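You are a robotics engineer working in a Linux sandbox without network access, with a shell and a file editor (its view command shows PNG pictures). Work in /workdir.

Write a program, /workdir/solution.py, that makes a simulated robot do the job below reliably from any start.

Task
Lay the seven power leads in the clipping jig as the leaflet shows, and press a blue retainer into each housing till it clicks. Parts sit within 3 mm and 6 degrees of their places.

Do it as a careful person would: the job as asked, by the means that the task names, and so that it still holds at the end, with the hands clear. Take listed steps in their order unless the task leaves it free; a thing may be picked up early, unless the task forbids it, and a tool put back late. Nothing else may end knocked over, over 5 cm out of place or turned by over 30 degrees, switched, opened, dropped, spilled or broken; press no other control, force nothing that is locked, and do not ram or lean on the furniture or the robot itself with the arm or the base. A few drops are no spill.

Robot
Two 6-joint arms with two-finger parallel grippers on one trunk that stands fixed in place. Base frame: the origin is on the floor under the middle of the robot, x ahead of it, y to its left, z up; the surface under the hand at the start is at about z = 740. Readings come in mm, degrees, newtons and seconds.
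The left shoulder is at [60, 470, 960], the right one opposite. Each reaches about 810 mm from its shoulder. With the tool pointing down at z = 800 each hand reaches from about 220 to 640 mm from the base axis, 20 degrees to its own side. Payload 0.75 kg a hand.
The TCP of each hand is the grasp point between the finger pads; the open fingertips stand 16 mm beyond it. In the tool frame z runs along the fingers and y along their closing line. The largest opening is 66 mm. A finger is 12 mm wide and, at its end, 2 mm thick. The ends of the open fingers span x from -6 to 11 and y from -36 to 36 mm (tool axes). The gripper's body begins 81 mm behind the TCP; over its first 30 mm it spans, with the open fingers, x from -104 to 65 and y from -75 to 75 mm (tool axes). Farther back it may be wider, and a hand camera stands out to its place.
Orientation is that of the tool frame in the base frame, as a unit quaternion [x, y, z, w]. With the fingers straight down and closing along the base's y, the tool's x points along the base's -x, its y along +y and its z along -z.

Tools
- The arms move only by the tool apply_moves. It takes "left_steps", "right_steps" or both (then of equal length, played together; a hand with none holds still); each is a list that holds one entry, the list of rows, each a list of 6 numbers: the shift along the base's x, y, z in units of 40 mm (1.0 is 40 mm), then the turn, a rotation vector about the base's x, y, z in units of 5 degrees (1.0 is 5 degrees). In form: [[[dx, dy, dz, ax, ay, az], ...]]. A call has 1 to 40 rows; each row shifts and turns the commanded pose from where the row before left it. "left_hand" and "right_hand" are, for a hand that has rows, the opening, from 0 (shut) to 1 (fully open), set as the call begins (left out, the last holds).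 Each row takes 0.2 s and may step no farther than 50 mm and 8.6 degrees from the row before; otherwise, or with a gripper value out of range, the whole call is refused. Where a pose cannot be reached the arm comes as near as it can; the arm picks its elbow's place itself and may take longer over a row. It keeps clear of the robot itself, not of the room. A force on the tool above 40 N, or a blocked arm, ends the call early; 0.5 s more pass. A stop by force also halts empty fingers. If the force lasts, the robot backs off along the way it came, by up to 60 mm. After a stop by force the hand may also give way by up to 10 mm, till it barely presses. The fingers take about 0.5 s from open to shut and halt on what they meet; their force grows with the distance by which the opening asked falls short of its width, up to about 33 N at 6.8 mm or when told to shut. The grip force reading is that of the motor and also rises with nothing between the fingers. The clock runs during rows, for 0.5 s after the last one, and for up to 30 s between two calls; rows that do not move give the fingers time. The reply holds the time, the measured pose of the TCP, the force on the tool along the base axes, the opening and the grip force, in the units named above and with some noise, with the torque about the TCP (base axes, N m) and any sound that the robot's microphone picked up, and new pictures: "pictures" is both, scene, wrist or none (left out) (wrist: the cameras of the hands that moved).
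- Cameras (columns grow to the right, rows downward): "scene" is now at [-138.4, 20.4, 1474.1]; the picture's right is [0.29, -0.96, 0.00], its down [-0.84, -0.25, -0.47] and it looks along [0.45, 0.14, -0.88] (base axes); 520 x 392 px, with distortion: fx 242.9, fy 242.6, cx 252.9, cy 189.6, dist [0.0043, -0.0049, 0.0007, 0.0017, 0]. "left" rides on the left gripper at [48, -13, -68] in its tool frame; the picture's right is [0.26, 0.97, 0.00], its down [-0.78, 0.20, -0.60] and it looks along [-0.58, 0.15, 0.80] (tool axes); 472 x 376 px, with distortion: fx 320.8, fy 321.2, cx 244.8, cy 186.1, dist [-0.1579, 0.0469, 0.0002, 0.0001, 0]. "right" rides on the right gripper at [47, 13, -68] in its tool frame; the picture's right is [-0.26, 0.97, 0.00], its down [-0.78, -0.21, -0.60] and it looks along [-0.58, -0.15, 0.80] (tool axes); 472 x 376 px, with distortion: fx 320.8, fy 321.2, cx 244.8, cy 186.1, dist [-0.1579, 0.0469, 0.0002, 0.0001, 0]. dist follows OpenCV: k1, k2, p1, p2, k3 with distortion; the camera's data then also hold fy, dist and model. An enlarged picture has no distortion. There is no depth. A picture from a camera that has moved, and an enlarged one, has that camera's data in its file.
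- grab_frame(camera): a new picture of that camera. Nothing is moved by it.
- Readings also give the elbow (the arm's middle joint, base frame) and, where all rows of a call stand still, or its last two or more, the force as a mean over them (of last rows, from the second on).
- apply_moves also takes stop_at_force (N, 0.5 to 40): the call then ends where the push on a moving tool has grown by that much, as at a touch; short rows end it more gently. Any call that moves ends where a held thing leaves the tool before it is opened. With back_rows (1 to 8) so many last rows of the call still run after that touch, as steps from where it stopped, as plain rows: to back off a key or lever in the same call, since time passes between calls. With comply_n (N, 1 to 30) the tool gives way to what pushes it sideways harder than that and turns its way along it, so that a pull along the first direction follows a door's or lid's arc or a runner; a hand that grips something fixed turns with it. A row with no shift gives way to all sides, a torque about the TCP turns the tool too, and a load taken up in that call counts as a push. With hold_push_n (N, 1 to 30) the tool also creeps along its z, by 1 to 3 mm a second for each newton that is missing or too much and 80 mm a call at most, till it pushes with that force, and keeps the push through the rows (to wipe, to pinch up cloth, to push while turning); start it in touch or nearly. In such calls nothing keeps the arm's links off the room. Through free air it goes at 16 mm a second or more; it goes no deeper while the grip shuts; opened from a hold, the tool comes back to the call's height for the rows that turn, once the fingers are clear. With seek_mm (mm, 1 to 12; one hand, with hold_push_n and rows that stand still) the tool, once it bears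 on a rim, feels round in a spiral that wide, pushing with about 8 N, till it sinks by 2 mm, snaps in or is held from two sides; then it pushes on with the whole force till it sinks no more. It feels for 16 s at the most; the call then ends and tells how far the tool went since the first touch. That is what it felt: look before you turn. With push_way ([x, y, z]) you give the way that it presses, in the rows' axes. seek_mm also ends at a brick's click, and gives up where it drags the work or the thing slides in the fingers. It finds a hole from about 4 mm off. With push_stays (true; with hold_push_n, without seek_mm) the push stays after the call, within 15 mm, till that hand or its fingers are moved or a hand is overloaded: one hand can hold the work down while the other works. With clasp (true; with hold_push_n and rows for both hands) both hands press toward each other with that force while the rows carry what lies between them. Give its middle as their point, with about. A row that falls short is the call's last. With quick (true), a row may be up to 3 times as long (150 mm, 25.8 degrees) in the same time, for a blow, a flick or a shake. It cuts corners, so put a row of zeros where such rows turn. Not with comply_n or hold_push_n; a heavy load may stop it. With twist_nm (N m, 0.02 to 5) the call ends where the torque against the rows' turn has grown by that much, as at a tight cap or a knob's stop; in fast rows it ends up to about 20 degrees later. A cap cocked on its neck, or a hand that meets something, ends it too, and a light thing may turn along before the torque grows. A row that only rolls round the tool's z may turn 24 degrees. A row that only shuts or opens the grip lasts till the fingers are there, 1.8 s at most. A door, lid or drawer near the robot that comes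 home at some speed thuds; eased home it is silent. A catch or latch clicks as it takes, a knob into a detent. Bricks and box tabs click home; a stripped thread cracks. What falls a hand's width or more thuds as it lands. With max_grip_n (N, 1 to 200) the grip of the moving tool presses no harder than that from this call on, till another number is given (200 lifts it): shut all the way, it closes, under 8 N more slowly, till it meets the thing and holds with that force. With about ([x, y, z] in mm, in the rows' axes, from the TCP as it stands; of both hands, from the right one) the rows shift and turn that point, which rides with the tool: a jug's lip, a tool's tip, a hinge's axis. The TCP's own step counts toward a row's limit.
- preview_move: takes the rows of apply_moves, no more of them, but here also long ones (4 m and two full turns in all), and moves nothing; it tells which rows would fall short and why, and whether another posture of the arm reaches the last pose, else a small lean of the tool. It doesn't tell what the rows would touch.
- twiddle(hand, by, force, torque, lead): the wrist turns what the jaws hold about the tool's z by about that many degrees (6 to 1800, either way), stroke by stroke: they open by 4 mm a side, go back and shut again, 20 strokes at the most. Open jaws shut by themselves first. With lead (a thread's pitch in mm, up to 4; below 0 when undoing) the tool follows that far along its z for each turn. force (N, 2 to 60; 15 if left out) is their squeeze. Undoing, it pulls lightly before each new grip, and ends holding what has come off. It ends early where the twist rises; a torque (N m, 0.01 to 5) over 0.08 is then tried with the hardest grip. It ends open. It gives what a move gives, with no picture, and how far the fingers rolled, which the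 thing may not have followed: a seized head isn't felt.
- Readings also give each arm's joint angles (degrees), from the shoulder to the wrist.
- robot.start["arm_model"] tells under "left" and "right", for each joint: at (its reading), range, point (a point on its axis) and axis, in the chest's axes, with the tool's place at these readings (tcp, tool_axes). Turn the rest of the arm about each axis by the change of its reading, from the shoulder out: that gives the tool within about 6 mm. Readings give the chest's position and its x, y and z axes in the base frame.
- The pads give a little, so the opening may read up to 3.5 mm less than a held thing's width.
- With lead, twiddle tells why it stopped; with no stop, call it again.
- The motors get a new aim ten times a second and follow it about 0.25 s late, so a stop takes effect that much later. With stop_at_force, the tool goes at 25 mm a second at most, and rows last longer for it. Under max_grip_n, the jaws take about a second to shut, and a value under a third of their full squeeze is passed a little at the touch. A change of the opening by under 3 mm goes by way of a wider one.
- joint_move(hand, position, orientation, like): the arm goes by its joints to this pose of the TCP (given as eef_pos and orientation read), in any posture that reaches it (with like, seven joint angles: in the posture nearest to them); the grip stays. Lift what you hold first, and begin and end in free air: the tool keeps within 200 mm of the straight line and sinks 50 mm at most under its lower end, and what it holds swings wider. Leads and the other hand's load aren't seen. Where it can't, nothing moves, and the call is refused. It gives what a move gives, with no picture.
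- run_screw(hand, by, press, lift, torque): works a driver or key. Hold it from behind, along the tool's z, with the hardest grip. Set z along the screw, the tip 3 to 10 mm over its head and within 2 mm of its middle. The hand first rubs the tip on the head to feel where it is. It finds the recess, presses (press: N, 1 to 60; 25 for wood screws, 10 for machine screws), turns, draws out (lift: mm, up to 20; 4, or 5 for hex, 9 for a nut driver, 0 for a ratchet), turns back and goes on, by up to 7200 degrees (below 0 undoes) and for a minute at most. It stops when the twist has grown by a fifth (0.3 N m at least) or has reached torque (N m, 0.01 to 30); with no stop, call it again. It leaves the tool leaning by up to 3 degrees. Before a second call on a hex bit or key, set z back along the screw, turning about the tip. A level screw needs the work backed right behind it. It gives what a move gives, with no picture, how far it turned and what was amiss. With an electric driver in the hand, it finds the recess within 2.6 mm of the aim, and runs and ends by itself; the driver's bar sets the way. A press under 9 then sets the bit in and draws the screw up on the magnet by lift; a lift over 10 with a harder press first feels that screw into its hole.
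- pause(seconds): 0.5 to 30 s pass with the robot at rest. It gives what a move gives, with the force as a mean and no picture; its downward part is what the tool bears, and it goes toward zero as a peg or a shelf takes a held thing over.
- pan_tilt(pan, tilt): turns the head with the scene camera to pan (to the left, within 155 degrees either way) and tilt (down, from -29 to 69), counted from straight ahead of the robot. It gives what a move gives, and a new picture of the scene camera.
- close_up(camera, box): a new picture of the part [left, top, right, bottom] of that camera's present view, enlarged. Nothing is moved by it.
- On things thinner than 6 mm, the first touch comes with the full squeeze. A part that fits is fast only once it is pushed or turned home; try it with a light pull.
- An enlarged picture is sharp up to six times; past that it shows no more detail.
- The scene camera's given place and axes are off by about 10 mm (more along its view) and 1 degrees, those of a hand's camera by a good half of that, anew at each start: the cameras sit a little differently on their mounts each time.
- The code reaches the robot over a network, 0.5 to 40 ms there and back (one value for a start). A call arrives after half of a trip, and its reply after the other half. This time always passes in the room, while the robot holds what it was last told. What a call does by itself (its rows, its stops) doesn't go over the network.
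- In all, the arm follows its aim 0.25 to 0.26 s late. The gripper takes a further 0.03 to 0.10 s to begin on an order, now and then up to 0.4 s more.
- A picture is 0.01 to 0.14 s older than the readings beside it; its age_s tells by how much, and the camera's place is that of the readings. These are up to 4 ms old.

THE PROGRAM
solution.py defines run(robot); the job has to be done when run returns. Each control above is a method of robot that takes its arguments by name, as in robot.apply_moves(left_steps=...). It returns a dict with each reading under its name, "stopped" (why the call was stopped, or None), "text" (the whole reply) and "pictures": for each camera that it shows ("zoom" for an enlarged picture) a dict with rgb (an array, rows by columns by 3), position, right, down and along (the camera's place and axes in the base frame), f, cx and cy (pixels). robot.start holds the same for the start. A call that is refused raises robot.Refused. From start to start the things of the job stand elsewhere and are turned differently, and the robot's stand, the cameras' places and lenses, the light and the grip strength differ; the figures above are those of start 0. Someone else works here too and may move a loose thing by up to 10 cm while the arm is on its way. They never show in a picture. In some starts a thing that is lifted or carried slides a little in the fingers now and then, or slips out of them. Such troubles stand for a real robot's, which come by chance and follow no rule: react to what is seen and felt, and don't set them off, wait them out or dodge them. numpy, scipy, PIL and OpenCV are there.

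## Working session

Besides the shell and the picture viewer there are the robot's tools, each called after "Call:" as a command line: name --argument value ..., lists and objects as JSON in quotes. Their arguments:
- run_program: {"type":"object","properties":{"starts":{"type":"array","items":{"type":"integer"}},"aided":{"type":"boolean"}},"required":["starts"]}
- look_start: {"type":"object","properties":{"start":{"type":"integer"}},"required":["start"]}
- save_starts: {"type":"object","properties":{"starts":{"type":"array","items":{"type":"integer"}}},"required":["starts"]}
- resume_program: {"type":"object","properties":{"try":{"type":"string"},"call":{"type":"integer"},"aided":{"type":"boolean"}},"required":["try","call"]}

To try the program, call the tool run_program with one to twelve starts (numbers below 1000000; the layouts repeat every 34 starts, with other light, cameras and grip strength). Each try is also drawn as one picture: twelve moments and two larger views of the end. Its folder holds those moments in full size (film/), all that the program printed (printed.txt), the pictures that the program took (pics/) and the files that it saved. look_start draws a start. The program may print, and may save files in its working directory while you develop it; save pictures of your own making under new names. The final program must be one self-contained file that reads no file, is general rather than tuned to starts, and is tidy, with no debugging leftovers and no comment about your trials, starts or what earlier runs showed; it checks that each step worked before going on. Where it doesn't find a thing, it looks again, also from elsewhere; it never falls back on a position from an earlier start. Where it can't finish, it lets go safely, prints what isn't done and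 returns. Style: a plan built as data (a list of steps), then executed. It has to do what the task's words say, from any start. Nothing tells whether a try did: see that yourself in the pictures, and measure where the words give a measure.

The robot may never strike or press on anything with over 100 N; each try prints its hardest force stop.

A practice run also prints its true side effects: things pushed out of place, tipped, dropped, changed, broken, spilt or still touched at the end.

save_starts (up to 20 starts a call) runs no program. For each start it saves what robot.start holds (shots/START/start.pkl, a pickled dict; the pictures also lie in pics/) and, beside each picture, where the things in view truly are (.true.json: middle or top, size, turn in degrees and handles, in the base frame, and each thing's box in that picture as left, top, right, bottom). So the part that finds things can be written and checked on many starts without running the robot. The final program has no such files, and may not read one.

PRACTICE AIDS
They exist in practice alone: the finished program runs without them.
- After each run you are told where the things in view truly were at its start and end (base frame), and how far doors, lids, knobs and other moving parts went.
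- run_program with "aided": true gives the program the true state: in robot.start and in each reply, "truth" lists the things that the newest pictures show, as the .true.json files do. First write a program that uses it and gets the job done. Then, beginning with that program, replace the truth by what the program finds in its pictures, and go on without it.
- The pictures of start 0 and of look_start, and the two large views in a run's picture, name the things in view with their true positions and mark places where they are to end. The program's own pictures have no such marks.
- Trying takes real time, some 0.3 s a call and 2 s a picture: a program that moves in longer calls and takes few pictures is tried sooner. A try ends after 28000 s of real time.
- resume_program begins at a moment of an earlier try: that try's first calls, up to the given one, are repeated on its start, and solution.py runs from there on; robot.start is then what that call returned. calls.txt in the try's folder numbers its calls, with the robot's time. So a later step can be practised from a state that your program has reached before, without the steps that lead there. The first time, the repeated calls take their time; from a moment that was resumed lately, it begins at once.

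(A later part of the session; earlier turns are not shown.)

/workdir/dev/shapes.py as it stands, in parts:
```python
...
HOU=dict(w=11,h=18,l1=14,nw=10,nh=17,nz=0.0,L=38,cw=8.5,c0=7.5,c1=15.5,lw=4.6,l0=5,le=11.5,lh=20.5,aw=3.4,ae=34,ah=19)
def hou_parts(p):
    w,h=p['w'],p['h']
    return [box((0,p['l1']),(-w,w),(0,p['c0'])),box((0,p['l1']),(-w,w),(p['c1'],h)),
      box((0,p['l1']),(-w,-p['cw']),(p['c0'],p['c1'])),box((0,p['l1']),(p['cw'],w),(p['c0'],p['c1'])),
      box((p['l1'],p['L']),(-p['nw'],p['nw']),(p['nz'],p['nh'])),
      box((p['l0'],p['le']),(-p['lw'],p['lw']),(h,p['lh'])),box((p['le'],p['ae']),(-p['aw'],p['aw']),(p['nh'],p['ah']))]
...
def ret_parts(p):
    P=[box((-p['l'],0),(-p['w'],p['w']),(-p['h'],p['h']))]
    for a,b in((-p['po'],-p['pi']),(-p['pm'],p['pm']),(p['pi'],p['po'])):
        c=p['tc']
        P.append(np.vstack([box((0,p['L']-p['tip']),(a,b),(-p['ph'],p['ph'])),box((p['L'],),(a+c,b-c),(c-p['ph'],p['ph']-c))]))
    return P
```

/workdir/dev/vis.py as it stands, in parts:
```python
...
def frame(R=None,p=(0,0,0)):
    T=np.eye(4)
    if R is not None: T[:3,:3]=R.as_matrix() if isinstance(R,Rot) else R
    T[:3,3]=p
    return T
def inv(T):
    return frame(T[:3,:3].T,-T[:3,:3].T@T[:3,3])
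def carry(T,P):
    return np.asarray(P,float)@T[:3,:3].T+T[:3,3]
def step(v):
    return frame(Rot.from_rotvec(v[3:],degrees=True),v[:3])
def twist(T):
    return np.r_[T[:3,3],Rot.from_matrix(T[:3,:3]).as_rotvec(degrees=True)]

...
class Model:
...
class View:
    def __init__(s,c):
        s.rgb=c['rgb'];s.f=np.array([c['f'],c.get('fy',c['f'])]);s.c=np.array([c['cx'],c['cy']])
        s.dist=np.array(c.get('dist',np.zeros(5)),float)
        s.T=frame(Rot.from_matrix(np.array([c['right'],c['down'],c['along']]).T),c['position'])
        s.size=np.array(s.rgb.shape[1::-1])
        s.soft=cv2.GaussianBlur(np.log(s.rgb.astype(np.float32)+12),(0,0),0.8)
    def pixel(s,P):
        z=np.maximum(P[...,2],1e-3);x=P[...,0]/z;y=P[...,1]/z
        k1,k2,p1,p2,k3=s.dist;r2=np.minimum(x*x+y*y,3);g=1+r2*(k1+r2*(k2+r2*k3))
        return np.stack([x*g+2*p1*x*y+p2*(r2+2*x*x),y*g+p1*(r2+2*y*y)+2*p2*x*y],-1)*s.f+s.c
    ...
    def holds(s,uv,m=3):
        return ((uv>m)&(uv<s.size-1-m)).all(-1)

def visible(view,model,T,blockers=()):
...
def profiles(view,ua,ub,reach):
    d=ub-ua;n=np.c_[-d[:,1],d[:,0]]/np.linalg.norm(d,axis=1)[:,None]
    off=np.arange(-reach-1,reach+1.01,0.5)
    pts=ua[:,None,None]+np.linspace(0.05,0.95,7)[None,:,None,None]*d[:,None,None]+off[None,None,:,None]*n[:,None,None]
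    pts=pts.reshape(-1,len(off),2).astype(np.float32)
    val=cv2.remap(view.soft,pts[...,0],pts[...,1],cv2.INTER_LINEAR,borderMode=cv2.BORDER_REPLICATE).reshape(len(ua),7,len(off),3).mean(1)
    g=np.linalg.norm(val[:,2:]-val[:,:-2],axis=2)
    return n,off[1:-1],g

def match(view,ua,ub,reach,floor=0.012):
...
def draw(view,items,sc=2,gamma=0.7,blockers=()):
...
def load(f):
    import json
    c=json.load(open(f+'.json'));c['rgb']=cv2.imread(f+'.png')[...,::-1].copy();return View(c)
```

```bash
cd /workdir; cat > dev/calfing.py <<'EOF'
import sys;sys.path.insert(0,'dev')
from shapes import *
from scipy.optimize import least_squares
import pickle
np.set_printoptions(suppress=True,precision=2,linewidth=150)
log=pickle.load(open('runs/006_start0/log.pkl','rb'))
def tool(r,h): return frame(Rot.from_quat(r[h+'_orientation']),r[h+'_eef_pos'])
# generic: per finger 3D lines
def segs(p,w):
    xf,xb,zt,xb2,yb2,xo2,yo2,y0,tt,xo1,yb1=p
    A,B=[],[]
    for s in(-1,1):
        q=lambda x,y,z:np.array([x,s*(w/2+y0+y),z])
        for a,b,n,t0,t1 in((q(xf,0,zt),q(xb,0,zt),3,.1,.9),(q(xb,yb1,zt),q(xb2,yb2,-20),10,.05,1),(q(xo1,tt,zt),q(xo2,yo2,-20),10,.05,1),(q(xf,0,zt),q(xf,tt,zt),1,.2,.8)):
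            t=np.linspace(t0,t1,n+1)[:,None];P=a+t*(b-a);A+=list(P[:-1]);B+=list(P[1:])
    return np.array(A),np.array(B)
S=[(h,View(log[i]['pictures'][h]),log[i],j) for j,h in enumerate(('left','right')) for i in(2,3,4)]
x=np.r_[11.61,-1.27,-5.27,-0.44,1.88,-0.15,-9.53,2.24,2.06,0.17,0.47,-0.78, 5,-5,16,-16.7,3.3,12.6,16.2,0.2,1.5,5,0]
def TT(x,h,v,r,j): return step(np.r_[0,0,0,x[6*j+3:6*j+6]])@inv(v.T)@tool(r,h)@step(np.r_[x[6*j:6*j+3],0,0,0])
for reach in (10,8,5,3,3):
    D=[]
    for h,v,r,j in S:
        A,B=segs(x[12:],r[h+'_gripper_width']);T=TT(x,h,v,r,j)
        ua,ub=v.pixel(carry(T,A)),v.pixel(carry(T,B));n,d,w=match(v,ua,ub,reach,0.05)
        w=w*v.holds(ua)*v.holds(ub)
        D.append((n,v.pixel(carry(T,(A+B)/2))+n*d[:,None],w))
    def res(x):
        R=[]
        for (h,v,r,j),(n,t,w) in zip(S,D):
            A,B=segs(x[12:],r[h+'_gripper_width']);T=TT(x,h,v,r,j)
            R+=list(w*((v.pixel(carry(T,(A+B)/2))-t)*n).sum(1))
        p=x[12:]
        return np.r_[R,x[:12]/np.tile([15,15,15,1,1,1],2),(p[2]-16)/.1,(p[0]+p[1])/.1,(p[9]-p[0])/.3,p[10]/.3]
    s=least_squares(res,x,loss='cauchy',f_scale=0.5);x=s.x
    print(x[:6],x[6:12],x[12:],np.median(np.abs(res(x))))
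ims=[]
for (h,v,r,j),(n,t,w) in zip(S,D):
    A,B=segs(x[12:],r[h+'_gripper_width']);T=TT(x,h,v,r,j)
    im=draw(v,[],sc=1.3,gamma=0.5)
    for a,b in zip(v.pixel(carry(T,A)),v.pixel(carry(T,B))): cv2.line(im,tuple((a*1.3*16).astype(int).tolist()),tuple((b*1.3*16).astype(int).tolist()),(0,0,255),1,cv2.LINE_AA,4)
    ims.append(im)
    if r is log[2] or r is log[4]: print(((v.pixel(carry(T,(A+B)/2))-t)*n).sum(1).round(1))
cv2.imwrite('/tmp/m.png',np.vstack([np.hstack(ims[:3]),np.hstack(ims[3:])]))
EOF
python3 dev/calfing.py
```

```text
[12.67  2.57 -7.23  0.1  -0.75 -0.16] [-7.8   3.73  0.07 -0.1  -0.22 -0.47] [  4.79  -4.79  16.   -17.61   3.52  12.12  17.18  -0.24   1.48   4.81  -0.13] 0.19360783727804426
[12.75  2.64 -7.22  0.06 -0.8  -0.18] [-7.73  3.71  0.11 -0.14 -0.2  -0.47] [  4.8   -4.8   16.   -17.72   3.55  12.08  17.24  -0.24   1.44   4.83  -0.13] 0.18931179793638717
[12.74  2.64 -7.21  0.06 -0.8  -0.19] [-7.73  3.7   0.12 -0.15 -0.19 -0.47] [  4.8   -4.8   16.   -17.73   3.55  12.09  17.23  -0.24   1.45   4.82  -0.13] 0.1826323706222539
[12.75  2.64 -7.22  0.06 -0.8  -0.19] [-7.72  3.7   0.12 -0.15 -0.19 -0.47] [  4.8   -4.8   16.   -17.73   3.55  12.08  17.23  -0.24   1.44   4.83  -0.13] 0.1786306761124705
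[12.75  2.64 -7.22  0.06 -0.8  -0.19] [-7.73  3.71  0.11 -0.15 -0.19 -0.46] [  4.8   -4.8   16.   -17.73   3.55  12.08  17.24  -0.24   1.45   4.83  -0.13] 0.17822561565613443
[-0.3 -0.2 -0.1 -0.2 -0.2 -0.1 -0.2 -0.3 -0.3  0.  -0.2 -0.1 -0.1 -0.5 -0.5 -0.4 -0.5 -0.4 -0.4 -0.4 -0.6 -1.  -2.5 -0.  -0.5 -0.4 -0.2  0.2  0.1
  0.   0.  -0.   0.  -0.1 -0.1 -0.  -0.   0.8  1.   0.9  0.8  1.2  1.4  1.7  0.   0.   0.   0.8]
[-0.2  0.2  0.3  0.1  0.  -0.  -0.   0.  -0.1 -0.1 -0.1 -0.2 -0.2  0.5  0.5  0.4  0.4  0.3  0.3  0.3  0.2  0.2  0.   0.5  0.2  0.3  0.4  0.   0.
 -0.1 -0.2 -0.  -0.   0.  -0.   0.1 -0.1 -0.6 -0.4 -0.5 -0.4 -0.2 -0.1 -0.1 -0.2 -0.2  0.1 -0.7]
[-0.7 -0.7 -0.6 -0.2 -0.4 -0.4 -0.4 -0.5 -0.6 -0.5 -0.6 -0.5 -0.6  0.3  0.3  0.2  0.4  0.4  0.3  0.3  0.3  0.3  0.3  0.6  0.3  0.  -0.1 -0.2 -0.3
 -0.5 -0.6 -0.7 -0.9 -1.  -1.1 -1.2 -1.3  0.1  0.  -0.1 -0.2 -0.3 -0.4 -0.5 -0.8  0.1  0.   0.1]
[ 0.1  0.2  0.3  0.1  0.3 -0.   0.  -0.2 -0.1 -0.2 -0.4 -0.2 -0.5  0.2  0.1  0.1  0.1  0.2  0.   0.1  0.  -0.  -0.   0.2  0.8  0.4  0.2  0.5  0.4
  0.4  0.2  0.2  0.1  0.  -0.1 -0.1 -0.2  0.7  0.6  0.6  1.3  0.   0.4  0.3  0.2  0.1 -0.   0.6]
```

View /tmp/m.png

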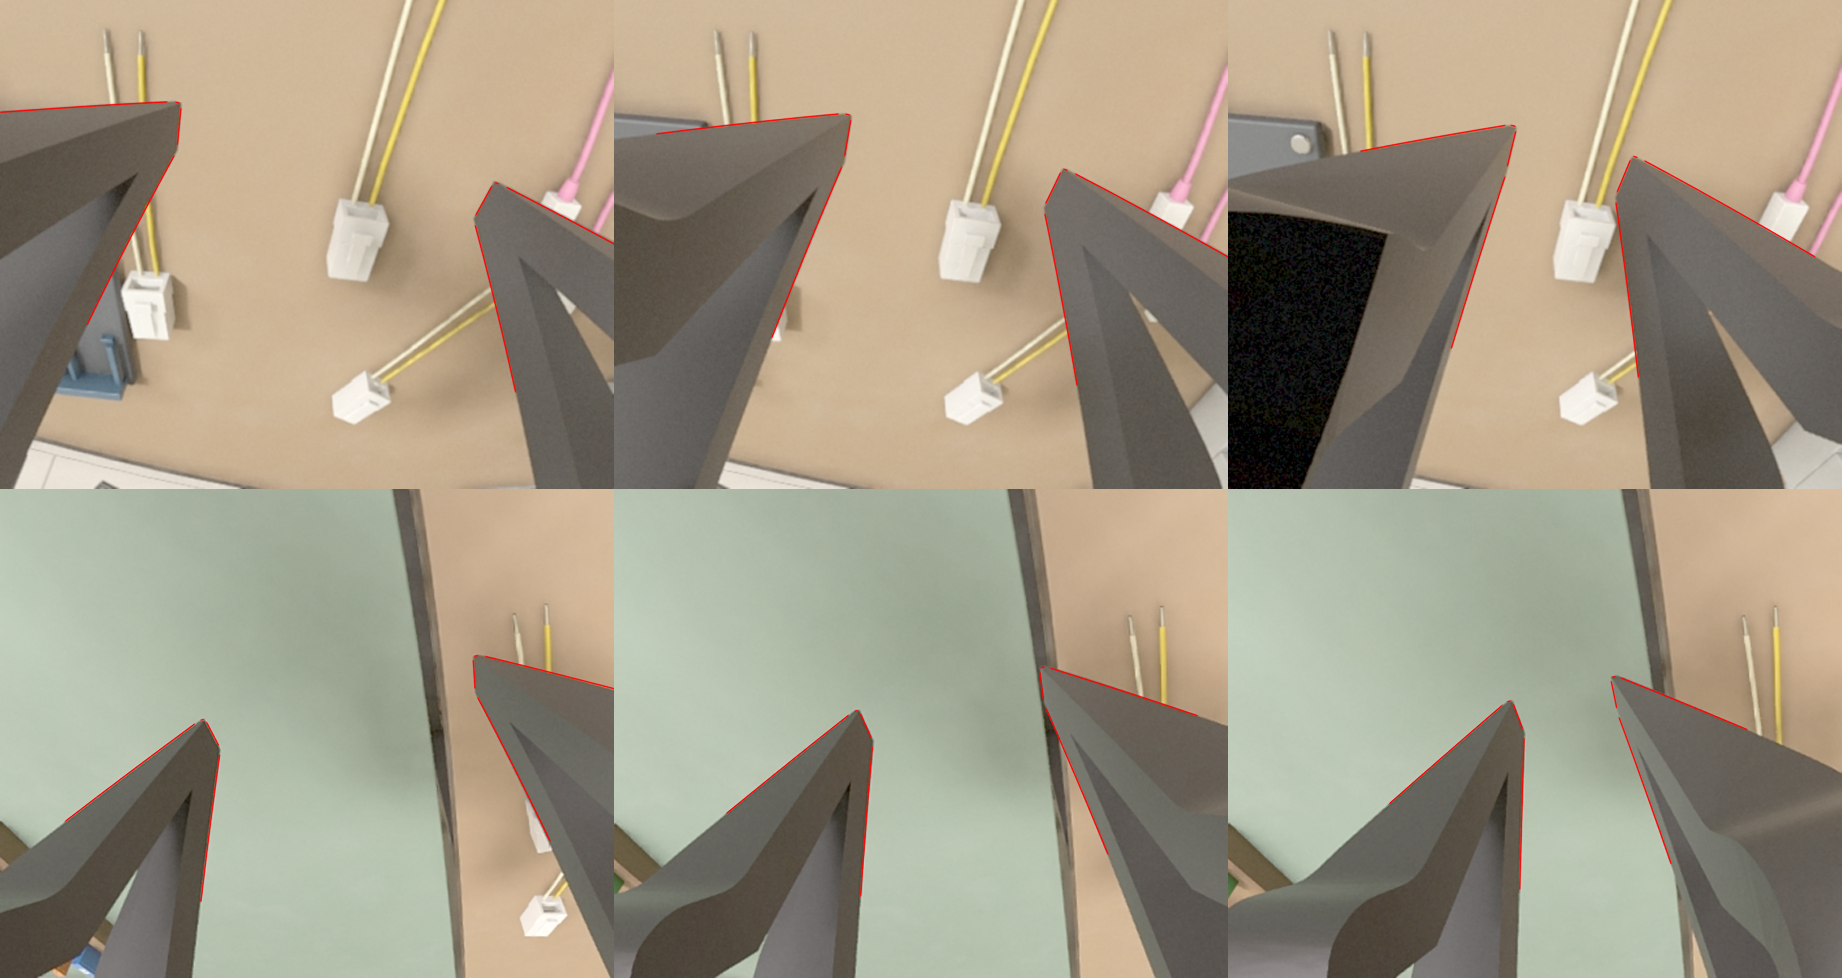

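```bash
cd /workdir; python3 - <<'EOF'
s=open('dev/vis.py').read()
s=s.replace("s.soft=cv2.GaussianBlur(np.log(s.rgb.astype(np.float32)+12),(0,0),0.8)","s.soft=cv2.GaussianBlur(s.rgb.astype(np.float32),(0,0),0.7)")
s=s.replace("""    g=np.linalg.norm(val[:,2:]-val[:,:-2],axis=2)
    return n,off[1:-1],g""","""    g=np.linalg.norm(val[:,2:]-val[:,:-2],axis=2)/(val.mean((1,2))[:,None]+30)
    return n,off[1:-1],g""")
open('dev/vis.py','w').write(s)
EOF
python3 dev/calfing.py | head -5 | tail -1
cat > dev/calshape.py <<'EOF'
import sys;sys.path.insert(0,'dev')
from shapes import *
from scipy.optimize import least_squares
np.set_printoptions(suppress=True,precision=2,linewidth=150)
def calib(parts,p,keys,views,Ts,reaches=(8,5,3,2,2),piece=3,blockers=None,ps=1.0):
    p=dict(p);Ts=list(Ts)
    for reach in reaches:
        M=Model(parts(p),piece);D=[]
        def pts(q):
            P=parts(q);return np.array([P[k][i]+(a+c)/2*(P[k][j]-P[k][i]) for k,i,j,a,c in M.ix])
        P0=pts(p);dP=[(pts({**p,k:p[k]+0.01})-P0)/0.01 for k in keys]
        for i,(v,T) in enumerate(zip(views,Ts)):
            k=visible(v,M,T,blockers[i] if blockers else ())
            n,d,w=match(v,v.pixel(carry(T,M.A[k])),v.pixel(carry(T,M.B[k])),reach)
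            u0=v.pixel(carry(T,P0[k]))
            J=np.zeros((len(k),len(keys)+6*len(views)))
            for a,e in enumerate(np.eye(6)): J[:,len(keys)+6*i+a]=((v.pixel(carry(T@step(e*.01),P0[k]))-u0)*n).sum(1)/.01
            for a,e in enumerate(dP): J[:,a]=((v.pixel(carry(T,P0[k]+e[k]*.01))-u0)*n).sum(1)/.01
            D.append((J,d,w))
        J,d,w=[np.concatenate(z) for z in zip(*D)];x=np.zeros(J.shape[1])
        for c in(1,.7,.5,.4,.3,.3,.3):
            ww=w/(1+((d-J@x)/max(.6,c*reach))**2)**2
            x=np.linalg.solve(J.T@(J*ww[:,None])+np.diag([ps]*len(keys)+[0.01]*(6*len(views))),J.T@(ww*d))
        for a,k in enumerate(keys): p[k]+=x[a]
        Ts=[T@step(x[len(keys)+6*i:][:6]) for i,T in enumerate(Ts)]
    print({k:round(float(v),2) for k,v in p.items()},'med',np.median(np.abs(d-J@x)[w>0]))
    return p,Ts
def pnp(v,T0,o):
    s=least_squares(lambda x:np.r_[(v.pixel(carry(T0@step(x),[b for a,b in o]))-[a for a,b in o]).ravel(),x*[.01,.01,.01,.1,.1,.1]],np.zeros(6))
    return T0@step(s.x)
if __name__=='__main__':
    V=[load('runs/005_start0/pics/005_zoom'),load('runs/005_start0/pics/007_zoom'),load('runs/005_start0/pics/011_zoom'),load('runs/004_start0/pics/009_zoom'),load('runs/005_start0/pics/016_left')]
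    O=[[((737-472,17),(0,-11,0)),((921-472,31),(0,11,0)),((725-472,147),(0,-11,18)),((917-472,162),(0,11,18)),((736-472,251),(36,-10,17)),((885-472,261),(36,10,17))],
       [((1653-1416,55),(0,-11,0)),((1808-1416,64),(0,11,0)),((1644-1416,156),(0,-11,18)),((1810-1416,166),(0,11,18)),((1651-1416,273),(36,-10,17)),((1776-1416,279),(36,10,17))],
       [((808-472,404-376),(0,-11,0)),((810-472,480-376),(0,-11,18)),((877-472,547-376),(0,11,18)),((638-472,557-376),(36,-10,17)),((703-472,609-376),(36,10,17)),((643-472,484-376),(36,-10,0))],
       [((1152-944,484-376),(14,-11,18)),((1325-944,504-376),(14,11,18)),((1143-944,648-376),(36,-10,17)),((1283-944,661-376),(36,10,17))],
       [(((1255-944)/2,(781-752)/2),(0,11,0)),(((1382-944)/2,(997-752)/2),(36,-10,17)),(((1428-944)/2,(906-752)/2),(36,10,17)),(((1431-944)/2,(872-752)/2),(36,10,0)),(((1195-944)/2,(906-752)/2),(0,-11,18))]]
    Ts=[pnp(v,inv(v.T)@frame(None,(518,306,740)),o) for v,o in zip(V,O)]
    p=dict(HOU);p['L']=36;p['ae']=32
    p,Ts=calib(hou_parts,p,[k for k in p if k not in('w',)],V,Ts,(12,12,10,8,6,5,4,3,3,2,2),piece=2)
    M=Model(hou_parts(p),2)
    for v,T in zip(V,Ts): print(twist(v.T@T))
    ims=[draw(v,[(M,T)],sc=2,gamma=1.5) for v,T in zip(V[:4],Ts)]
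    cv2.imwrite('/tmp/m.png',np.vstack([np.hstack(ims[:2])[:620],np.hstack(ims[2:])[:620]]))
EOF
python3 dev/calshape.py
```

```text
[12.73  2.59 -7.12  0.05 -0.76 -0.18] [-7.76  3.72  0.21 -0.14 -0.19 -0.43] [  4.84  -4.84  16.   -17.71   3.53  12.12  17.21  -0.26   1.46   4.86  -0.11] 0.17303922863396543
{'w': 11.0, 'h': 16.63, 'l1': 14.09, 'nw': 10.0, 'nh': 16.59, 'nz': -0.1, 'L': 36.03, 'cw': 8.52, 'c0': 5.69, 'c1': 14.89, 'lw': 4.73, 'l0': 6.51, 'le': 11.6, 'lh': 20.33, 'aw': 3.31, 'ae': 31.72, 'ah': 18.68} med 0.14597513405356088
[503.74 314.38 740.81  -4.45  -0.27   7.83]
[507.94 311.15 744.67  -4.18  -1.35   8.33]
[506.07 297.09 739.72  -2.86  -1.56   7.9 ]
[511.91 301.08 745.35  -3.5   -1.4    8.09]
[521.07 309.34 747.15  -3.09  -1.21   8.53]
```

View /tmp/m.png

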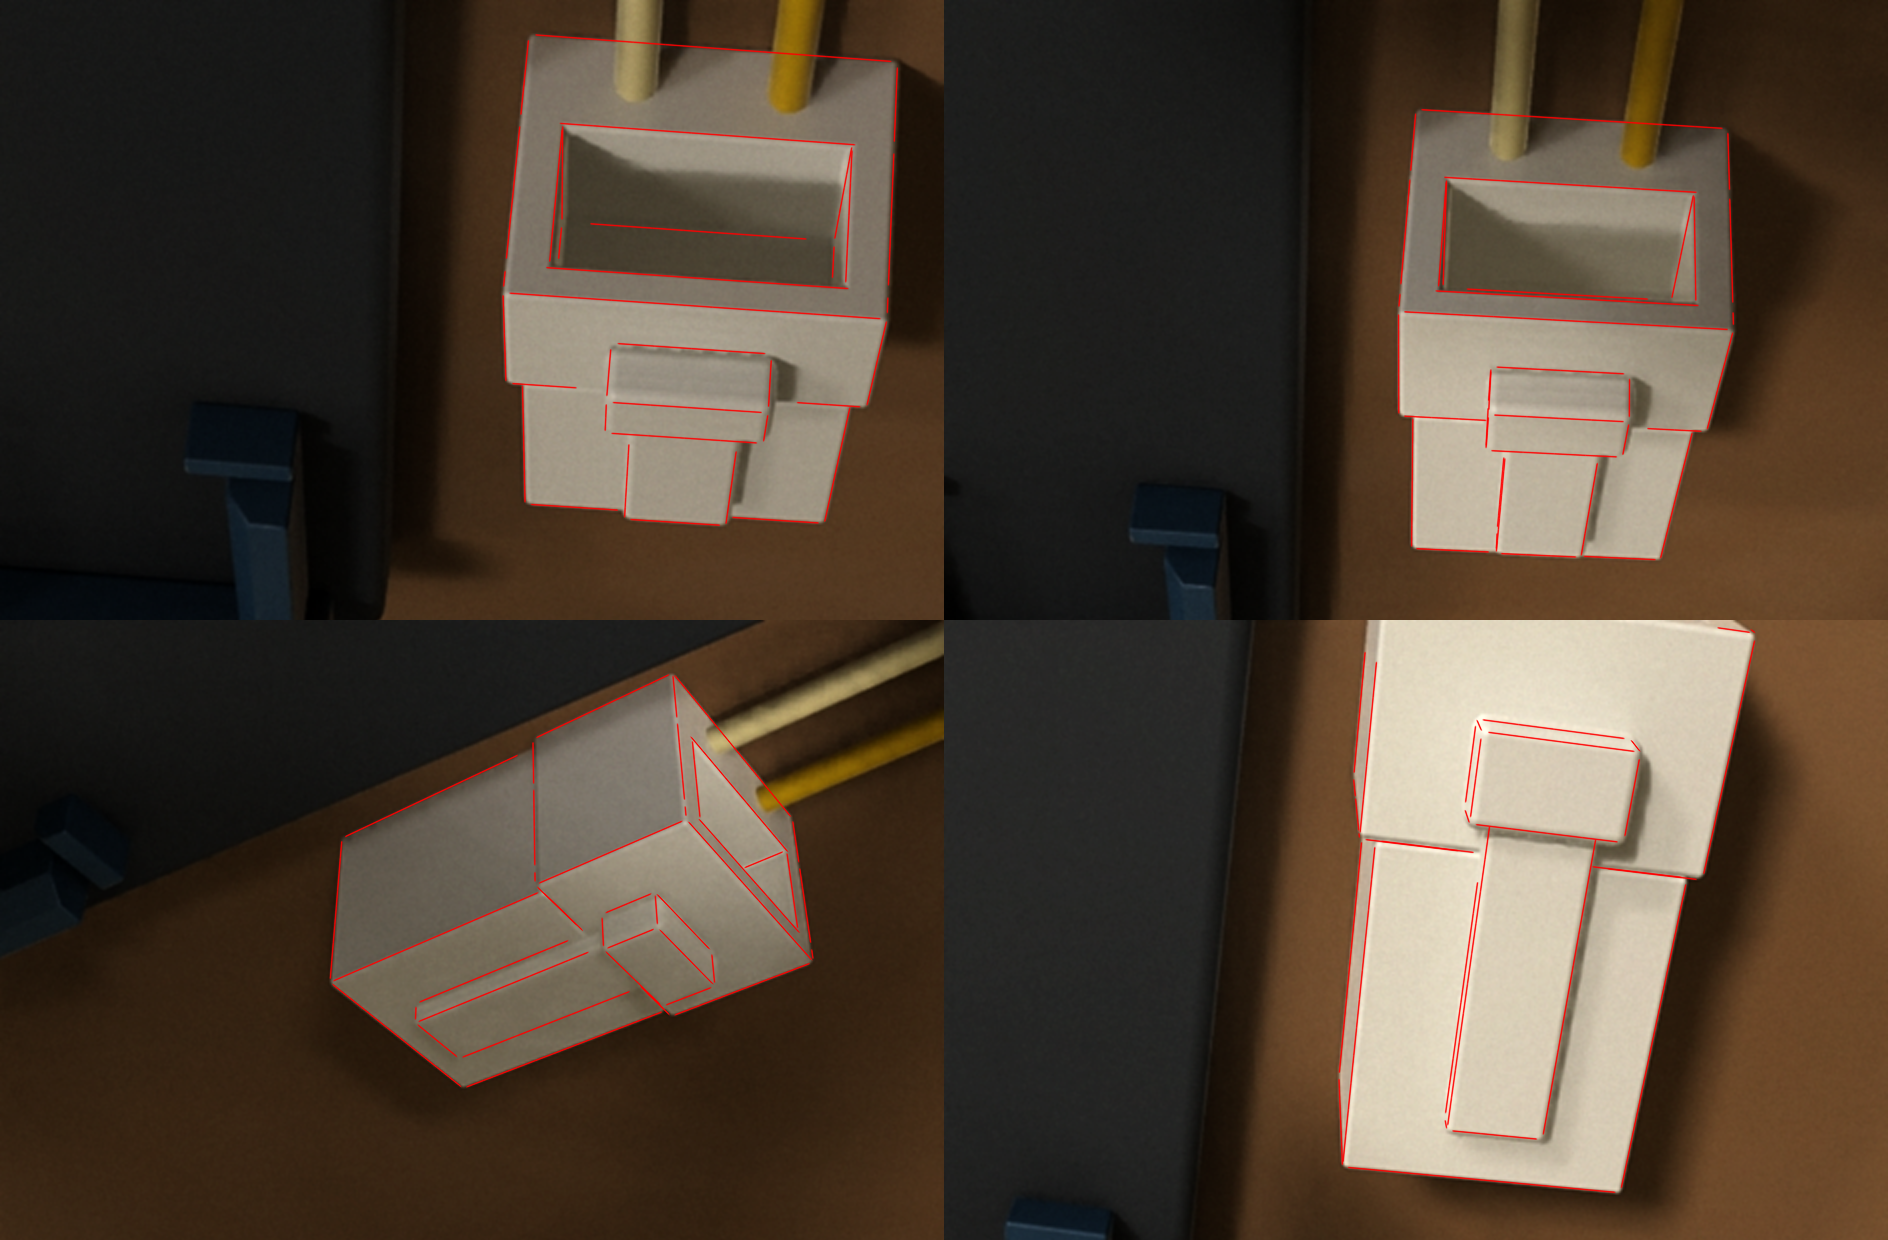

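```bash
cd /workdir; cat > /tmp/a.py <<'EOF'
import sys;sys.path.insert(0,'dev')
from calshape import *
V=[load('runs/004_start0/pics/014_zoom'),load('runs/005_start0/pics/025_zoom'),load('runs/004_start0/pics/015_left')]
O=[[((1114-944,902-752),(-8.5,-10,4)),((1277-944,950-752),(-8.5,10,4)),((1102-944,970-752),(0,-10,4)),((1257-944,1014-752),(0,10,4)),((1158-944,1075-752),(12.5,0,2.2)),((1120-944,886-752),(-8.5,-10,-4))],
 [((722-472,1293-1128),(-8.5,10,4)),((797-472,1303-1128),(0,10,4)),((683-472,1406-1128),(-8.5,-10,4)),((752-472,1419-1128),(0,-10,4)),((728-472,1247-1128),(-8.5,10,-4)),((890-472,1348-1128),(12.5,7,2.2))],
 [((1627-1416,881-752),(-8.5,-10,4)),((1688-1416,896-752),(-8.5,10,4)),((1622-1416,908-752),(0,-10,4)),((1682-1416,924-752),(0,10,4)),((1644-1416,954-752),(12.5,0,2.2))]]
Ts=[pnp(v,inv(v.T)@frame(None,(406,211,754)),o) for v,o in zip(V,O)]
p=dict(RET)
p,Ts=calib(ret_parts,p,[k for k in p if k not in('w',)],V,Ts,(10,8,6,5,4,3,3,2,2),piece=1.5)
M=Model(ret_parts(p),1.5)
for v,T in zip(V,Ts): print(twist(v.T@T))
ims=[draw(v,[(M,T)],sc=3,gamma=.8)[300:1050,400:1350] for v,T in zip(V[:2],Ts)]
cv2.imwrite('/tmp/m.png',np.hstack(ims))
p={'a': 12.12, 'at': 13.86, 'o': 16.67, 'h': 7.5, 'hc': 4.73, 'L': 38.04, 'hx': 38.45, 'hxt': 39.95, 'hxo': 42.11, 'hh': 4.39, 'hhc': 2.49, 'hi': 9.16, 'ho': 16.64, 'bh': 14.5,'pitch':42,'bt':8.5,'bw':143,'pw':147.5,'pf':178,'pb':8.5,'ph':6}
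p={k:v*40/42 for k,v in p.items()}
V=[load('runs/005_start0/pics/013_zoom'),load('runs/005_start0/pics/017_zoom')]
Ts=[]
for v,t in zip(V,([608.9,151.8,756.,-4.5,-1.4,4.9],[627.5,150.,760.3,-2.5,-0.9,5.9])):
    T=inv(v.T)@step(np.array(t));T[:3,3]*=40/42;Ts.append(T)
p,Ts=calib(jig_parts,p,[k for k in p if k not in('pitch','pf','pw','pb','ph')],V,Ts,(8,6,5,4,3,3,2,2),piece=3)
import pickle;pickle.dump((p,Ts),open('/tmp/jig.pkl','wb'))
EOF
python3 /tmp/a.py
```

```text
{'w': 10.0, 'h': 3.72, 'l': 9.14, 'L': 11.73, 'ph': 3.93, 'po': 8.05, 'pi': 4.51, 'pm': 1.47, 'tip': 0.11, 'tc': 2.7} med 0.22590627944201314
[396.3  209.75 758.52   0.59  -1.88  -1.09]
[413.37 216.72 762.1   -2.35  -1.12  -1.51]
[401.89 208.69 762.19   0.61  -2.37  -2.08]
{'a': 11.35, 'at': 13.15, 'o': 16.02, 'h': 7.33, 'hc': 4.83, 'L': 37.05, 'hx': 36.97, 'hxt': 38.59, 'hxo': 41.02, 'hh': 4.3, 'hhc': 2.22, 'hi': 8.61, 'ho': 16.01, 'bh': 14.52, 'pitch': 40.0, 'bt': 7.31, 'bw': 136.89, 'pw': 140.48, 'pf': 169.52, 'pb': 8.1, 'ph': 5.71} med 0.14904862681352177
```

View /tmp/m.png

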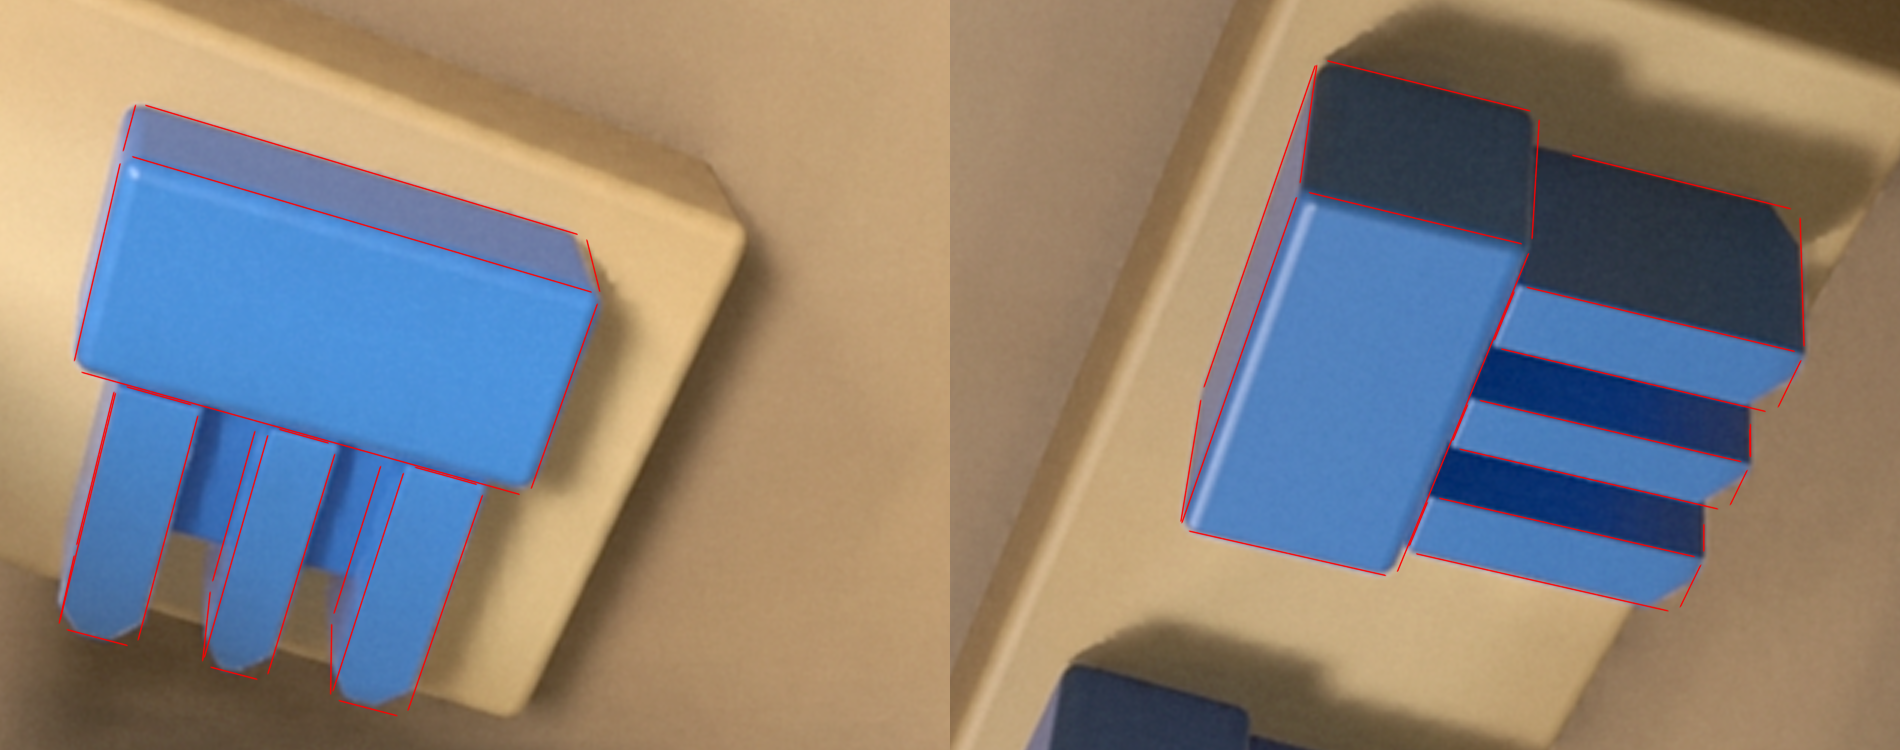

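```bash
cd /workdir/dev; cat > kin.py <<'EOF'
UPPER=np.array([60.,0,300]);FORE=300.;HAND=199.75
SHOULDER={'left':np.array([60.,470,960]),'right':np.array([60.,-470,960])}
def turn(axis,deg):
    return frame(Rot.from_euler(axis,deg,degrees=True))
def shift(*p):
    return frame(None,p)
FLANGE=frame(np.array([[0,0,1.],[0,1,0],[-1,0,0]]),(HAND,0,0))
def links(side,q):
    out=[shift(*SHOULDER[side])@turn('z',q[0])]
    out.append(out[-1]@turn('y',q[1]))
    out.append(out[-1]@shift(*UPPER)@turn('y',q[2]-90))
    out.append(out[-1]@shift(FORE,0,0)@turn('x',q[3]))
    out.append(out[-1]@turn('y',q[4]))
    out.append(out[-1]@turn('x',q[5]))
    return out
def forward(side,q):
    return links(side,q)[-1]@FLANGE
def backward(side,T):
    W=T@inv(FLANGE);d=W[:3,3]-SHOULDER[side]
    L1=np.linalg.norm(UPPER);r=np.hypot(d[0],d[1]);D=np.linalg.norm(d);knee=np.degrees(np.arctan2(UPPER[0],UPPER[2]))
    ac=lambda c:np.degrees(np.arccos(np.clip(c,-1,1)))
    q0=np.degrees(np.arctan2(d[1],d[0]))
    q1=np.degrees(np.arctan2(r,d[2]))-ac((L1*L1+D*D-FORE*FORE)/(2*L1*D))-knee
    q2=180-ac((L1*L1+FORE*FORE-D*D)/(2*L1*FORE))+knee
    R=(turn('z',q0)@turn('y',q1+q2-90))[:3,:3].T@W[:3,:3]
    return np.r_[q0,q1,q2,Rot.from_matrix(R).as_euler('XYX',degrees=True)]
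def tool(r,h): return frame(Rot.from_quat(r[h+'_orientation']),r[h+'_eef_pos'])
EOF
cat > e2.py <<'EOF'
import pickle
DOWN=Rot.from_quat([0,1,0,0])
def ori(yaw=0,pitch=0,roll=0):
    return Rot.from_euler('z',yaw,degrees=True)*Rot.from_euler('x',roll,degrees=True)*Rot.from_euler('y',-pitch,degrees=True)*DOWN
class Dev:
    def __init__(s,robot):
        s.r=robot; s.last=robot.start; s.log=[]
        s.cmd={h:tool(s.last,h) for h in('left','right')}
    def go(s,h,T,hold=2,tag='',step=30,**kw):
        C=s.cmd[h];d=T[:3,3]-C[:3,3];rv=Rot.from_matrix(T[:3,:3]@C[:3,:3].T).as_rotvec(degrees=True)
        n=int(max(1,np.ceil(np.linalg.norm(d)/step),np.ceil(np.linalg.norm(rv)/6)))
        rows=[list(d/n/40)+list(rv/n/5)]*n+[[0]*6]*hold
        r=s.last=s.r.apply_moves(**{h+'_steps':[rows]},**kw);s.cmd[h]=T
        if r['stopped']: print(r['stopped']); s.cmd[h]=tool(r,h)
        for k in r:
            if 'reach' in k: print(k,r[k])
        s.log.append((tag,h,T,r));return r
    def save(s): pickle.dump(s.log,open('log.pkl','wb'))
EOF
cat > e1.py <<'EOF'
def run(robot):
    d=Dev(robot)
    d.go('right',frame(ori(),(380,-250,900)))
    d.go('left',frame(ori(),(400,380,850)),pictures='wrist',tag='f')
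    B=frame(ori(0,25),(550,190,810))
    d.go('left',B,tag='s0')
    for i in range(3): d.go('left',B,tag='s0')
    p=np.zeros(3)
    for ax in range(3):
        for k in [1]*6+[-1]*12+[1]*6:
            p[ax]+=k*1.5
            d.go('left',shift(*p)@B,hold=1,tag='s%d'%(ax+1))
    rng=np.random.default_rng(0)
    for i in range(26):
        while 1:
            T=frame(ori(rng.uniform(-25,25),rng.uniform(5,40),rng.uniform(-8,8)),(rng.uniform(490,570),rng.uniform(40,270),rng.uniform(810,850)))
            if backward('left',T)[2]>30: break
        d.go('left',T,pictures='wrist',tag='r')
    d.save()
EOF
cat vis.py kin.py e2.py e1.py > ../solution.py; cd ..; python3 - <<'EOF'
exec(open('solution.py').read())
np.set_printoptions(suppress=True,precision=2,linewidth=150)
for r in pickle.load(open('runs/005_start0/log.pkl','rb'))[5:12]:
    if 'left_eef_pos' in r:
      for h in('left','right'): q=backward(h,tool(r,h));print(q,r[h+'_joint angles'],np.abs(forward(h,q)-tool(r,h)).max().round(3))
EOF
```

```text
[-26.26  32.91  88.81   0.18  58.49 -26.7 ] [26.3, 32.9, 0.0, 88.8, -0.2, 58.5, 26.7] 0.0
[44.75 21.4  82.29  0.25 77.2  45.04] [44.7, 21.4, 0.0, 82.3, 0.3, 77.2, 44.9] 0.0
[-30.84  39.36  83.78  12.47  56.41 -87.61] [30.8, 39.4, 0.0, 83.8, -12.4, 56.3, 87.5] 0.0
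[44.76 21.23 82.48  0.25 77.02 45.05] [44.7, 21.4, 0.0, 82.3, 0.3, 77.2, 44.9] 0.0
[-32.9   34.27  96.62  18.56  34.89 -47.2 ] [32.9, 34.3, 0.0, 96.6, -18.5, 34.8, 47.1] 0.0
[44.73 21.15 82.55  0.33 76.96 45.  ] [44.7, 21.3, 0.0, 82.3, 0.3, 77.1, 44.9] 0.0
[-18.81  38.96  73.61  -2.52  68.03  42.41] [18.8, 39.1, 0.0, 73.4, 2.5, 68.1, -42.4] 0.0
[44.72 21.11 82.56  0.33 76.97 44.87] [44.7, 21.2, 0.0, 82.3, 0.3, 77.1, 44.9] 0.0
```

Call:
run_program --starts '[0]'

```text
start 0: the program ran to its end; ended at 126 s after 104 calls; force stops 0; side effects: none; picture: runs/007_start0/film.png
truly, at the start (base frame, mm): power lead middle [525.0, 306.0, 750.0], turned -87.0 degrees; power lead middle [467.0, 411.0, 750.0], turned -92.0 degrees; power lead middle [602.0, 449.0, 750.0], turned -121.0 degrees; power lead middle [545.0, -40.0, 750.0], turned -95.0 degrees; power lead middle [532.0, -86.0, 750.0], turned -99.0 degrees; power lead middle [661.0, -152.0, 750.0], turned -108.0 degrees; power lead middle [536.0, -165.0, 750.0], turned -83.0 degrees; power lead retainer middle [406.0, 211.0, 754.0], turned -98.0 degrees; power lead retainer middle [398.0, 172.0, 754.0], turned -102.0 degrees; power lead retainer middle [390.0, 132.0, 754.0], turned -99.0 degrees; power lead retainer middle [383.0, 94.0, 754.0], turned -101.0 degrees; power lead retainer middle [375.0, 54.0, 754.0], turned -99.0 degrees; power lead retainer middle [367.0, 15.0, 754.0], turned -100.0 degrees; power lead retainer middle [359.0, -23.0, 754.0], turned -107.0 degrees; retainer rest middle [382.0, 94.0, 745.0], turned -101.0 degrees; pink lead small plug middle [451.0, 514.0, 746.0], turned -90.0 degrees
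truly, at the end (base frame, mm): power lead middle [525.0, 306.0, 750.0], turned -87.0 degrees; power lead middle [467.0, 411.0, 750.0], turned -92.0 degrees; power lead middle [602.0, 449.0, 750.0], turned -121.0 degrees; power lead middle [545.0, -40.0, 750.0], turned -95.0 degrees; power lead middle [532.0, -86.0, 750.0], turned -99.0 degrees; power lead middle [661.0, -152.0, 750.0], turned -108.0 degrees; power lead middle [536.0, -165.0, 750.0], turned -83.0 degrees; power lead retainer middle [406.0, 211.0, 754.0], turned -98.0 degrees; power lead retainer middle [398.0, 172.0, 754.0], turned -102.0 degrees; power lead retainer middle [390.0, 132.0, 754.0], turned -99.0 degrees; power lead retainer middle [383.0, 94.0, 754.0], turned -101.0 degrees; power lead retainer middle [375.0, 54.0, 754.0], turned -99.0 degrees; power lead retainer middle [367.0, 15.0, 754.0], turned -100.0 degrees; power lead retainer middle [359.0, -23.0, 754.0], turned -107.0 degrees; retainer rest middle [382.0, 94.0, 745.0], turned -101.0 degrees; leaflet middle [815.0, 174.0, 873.0], turned -109.0 degrees
```

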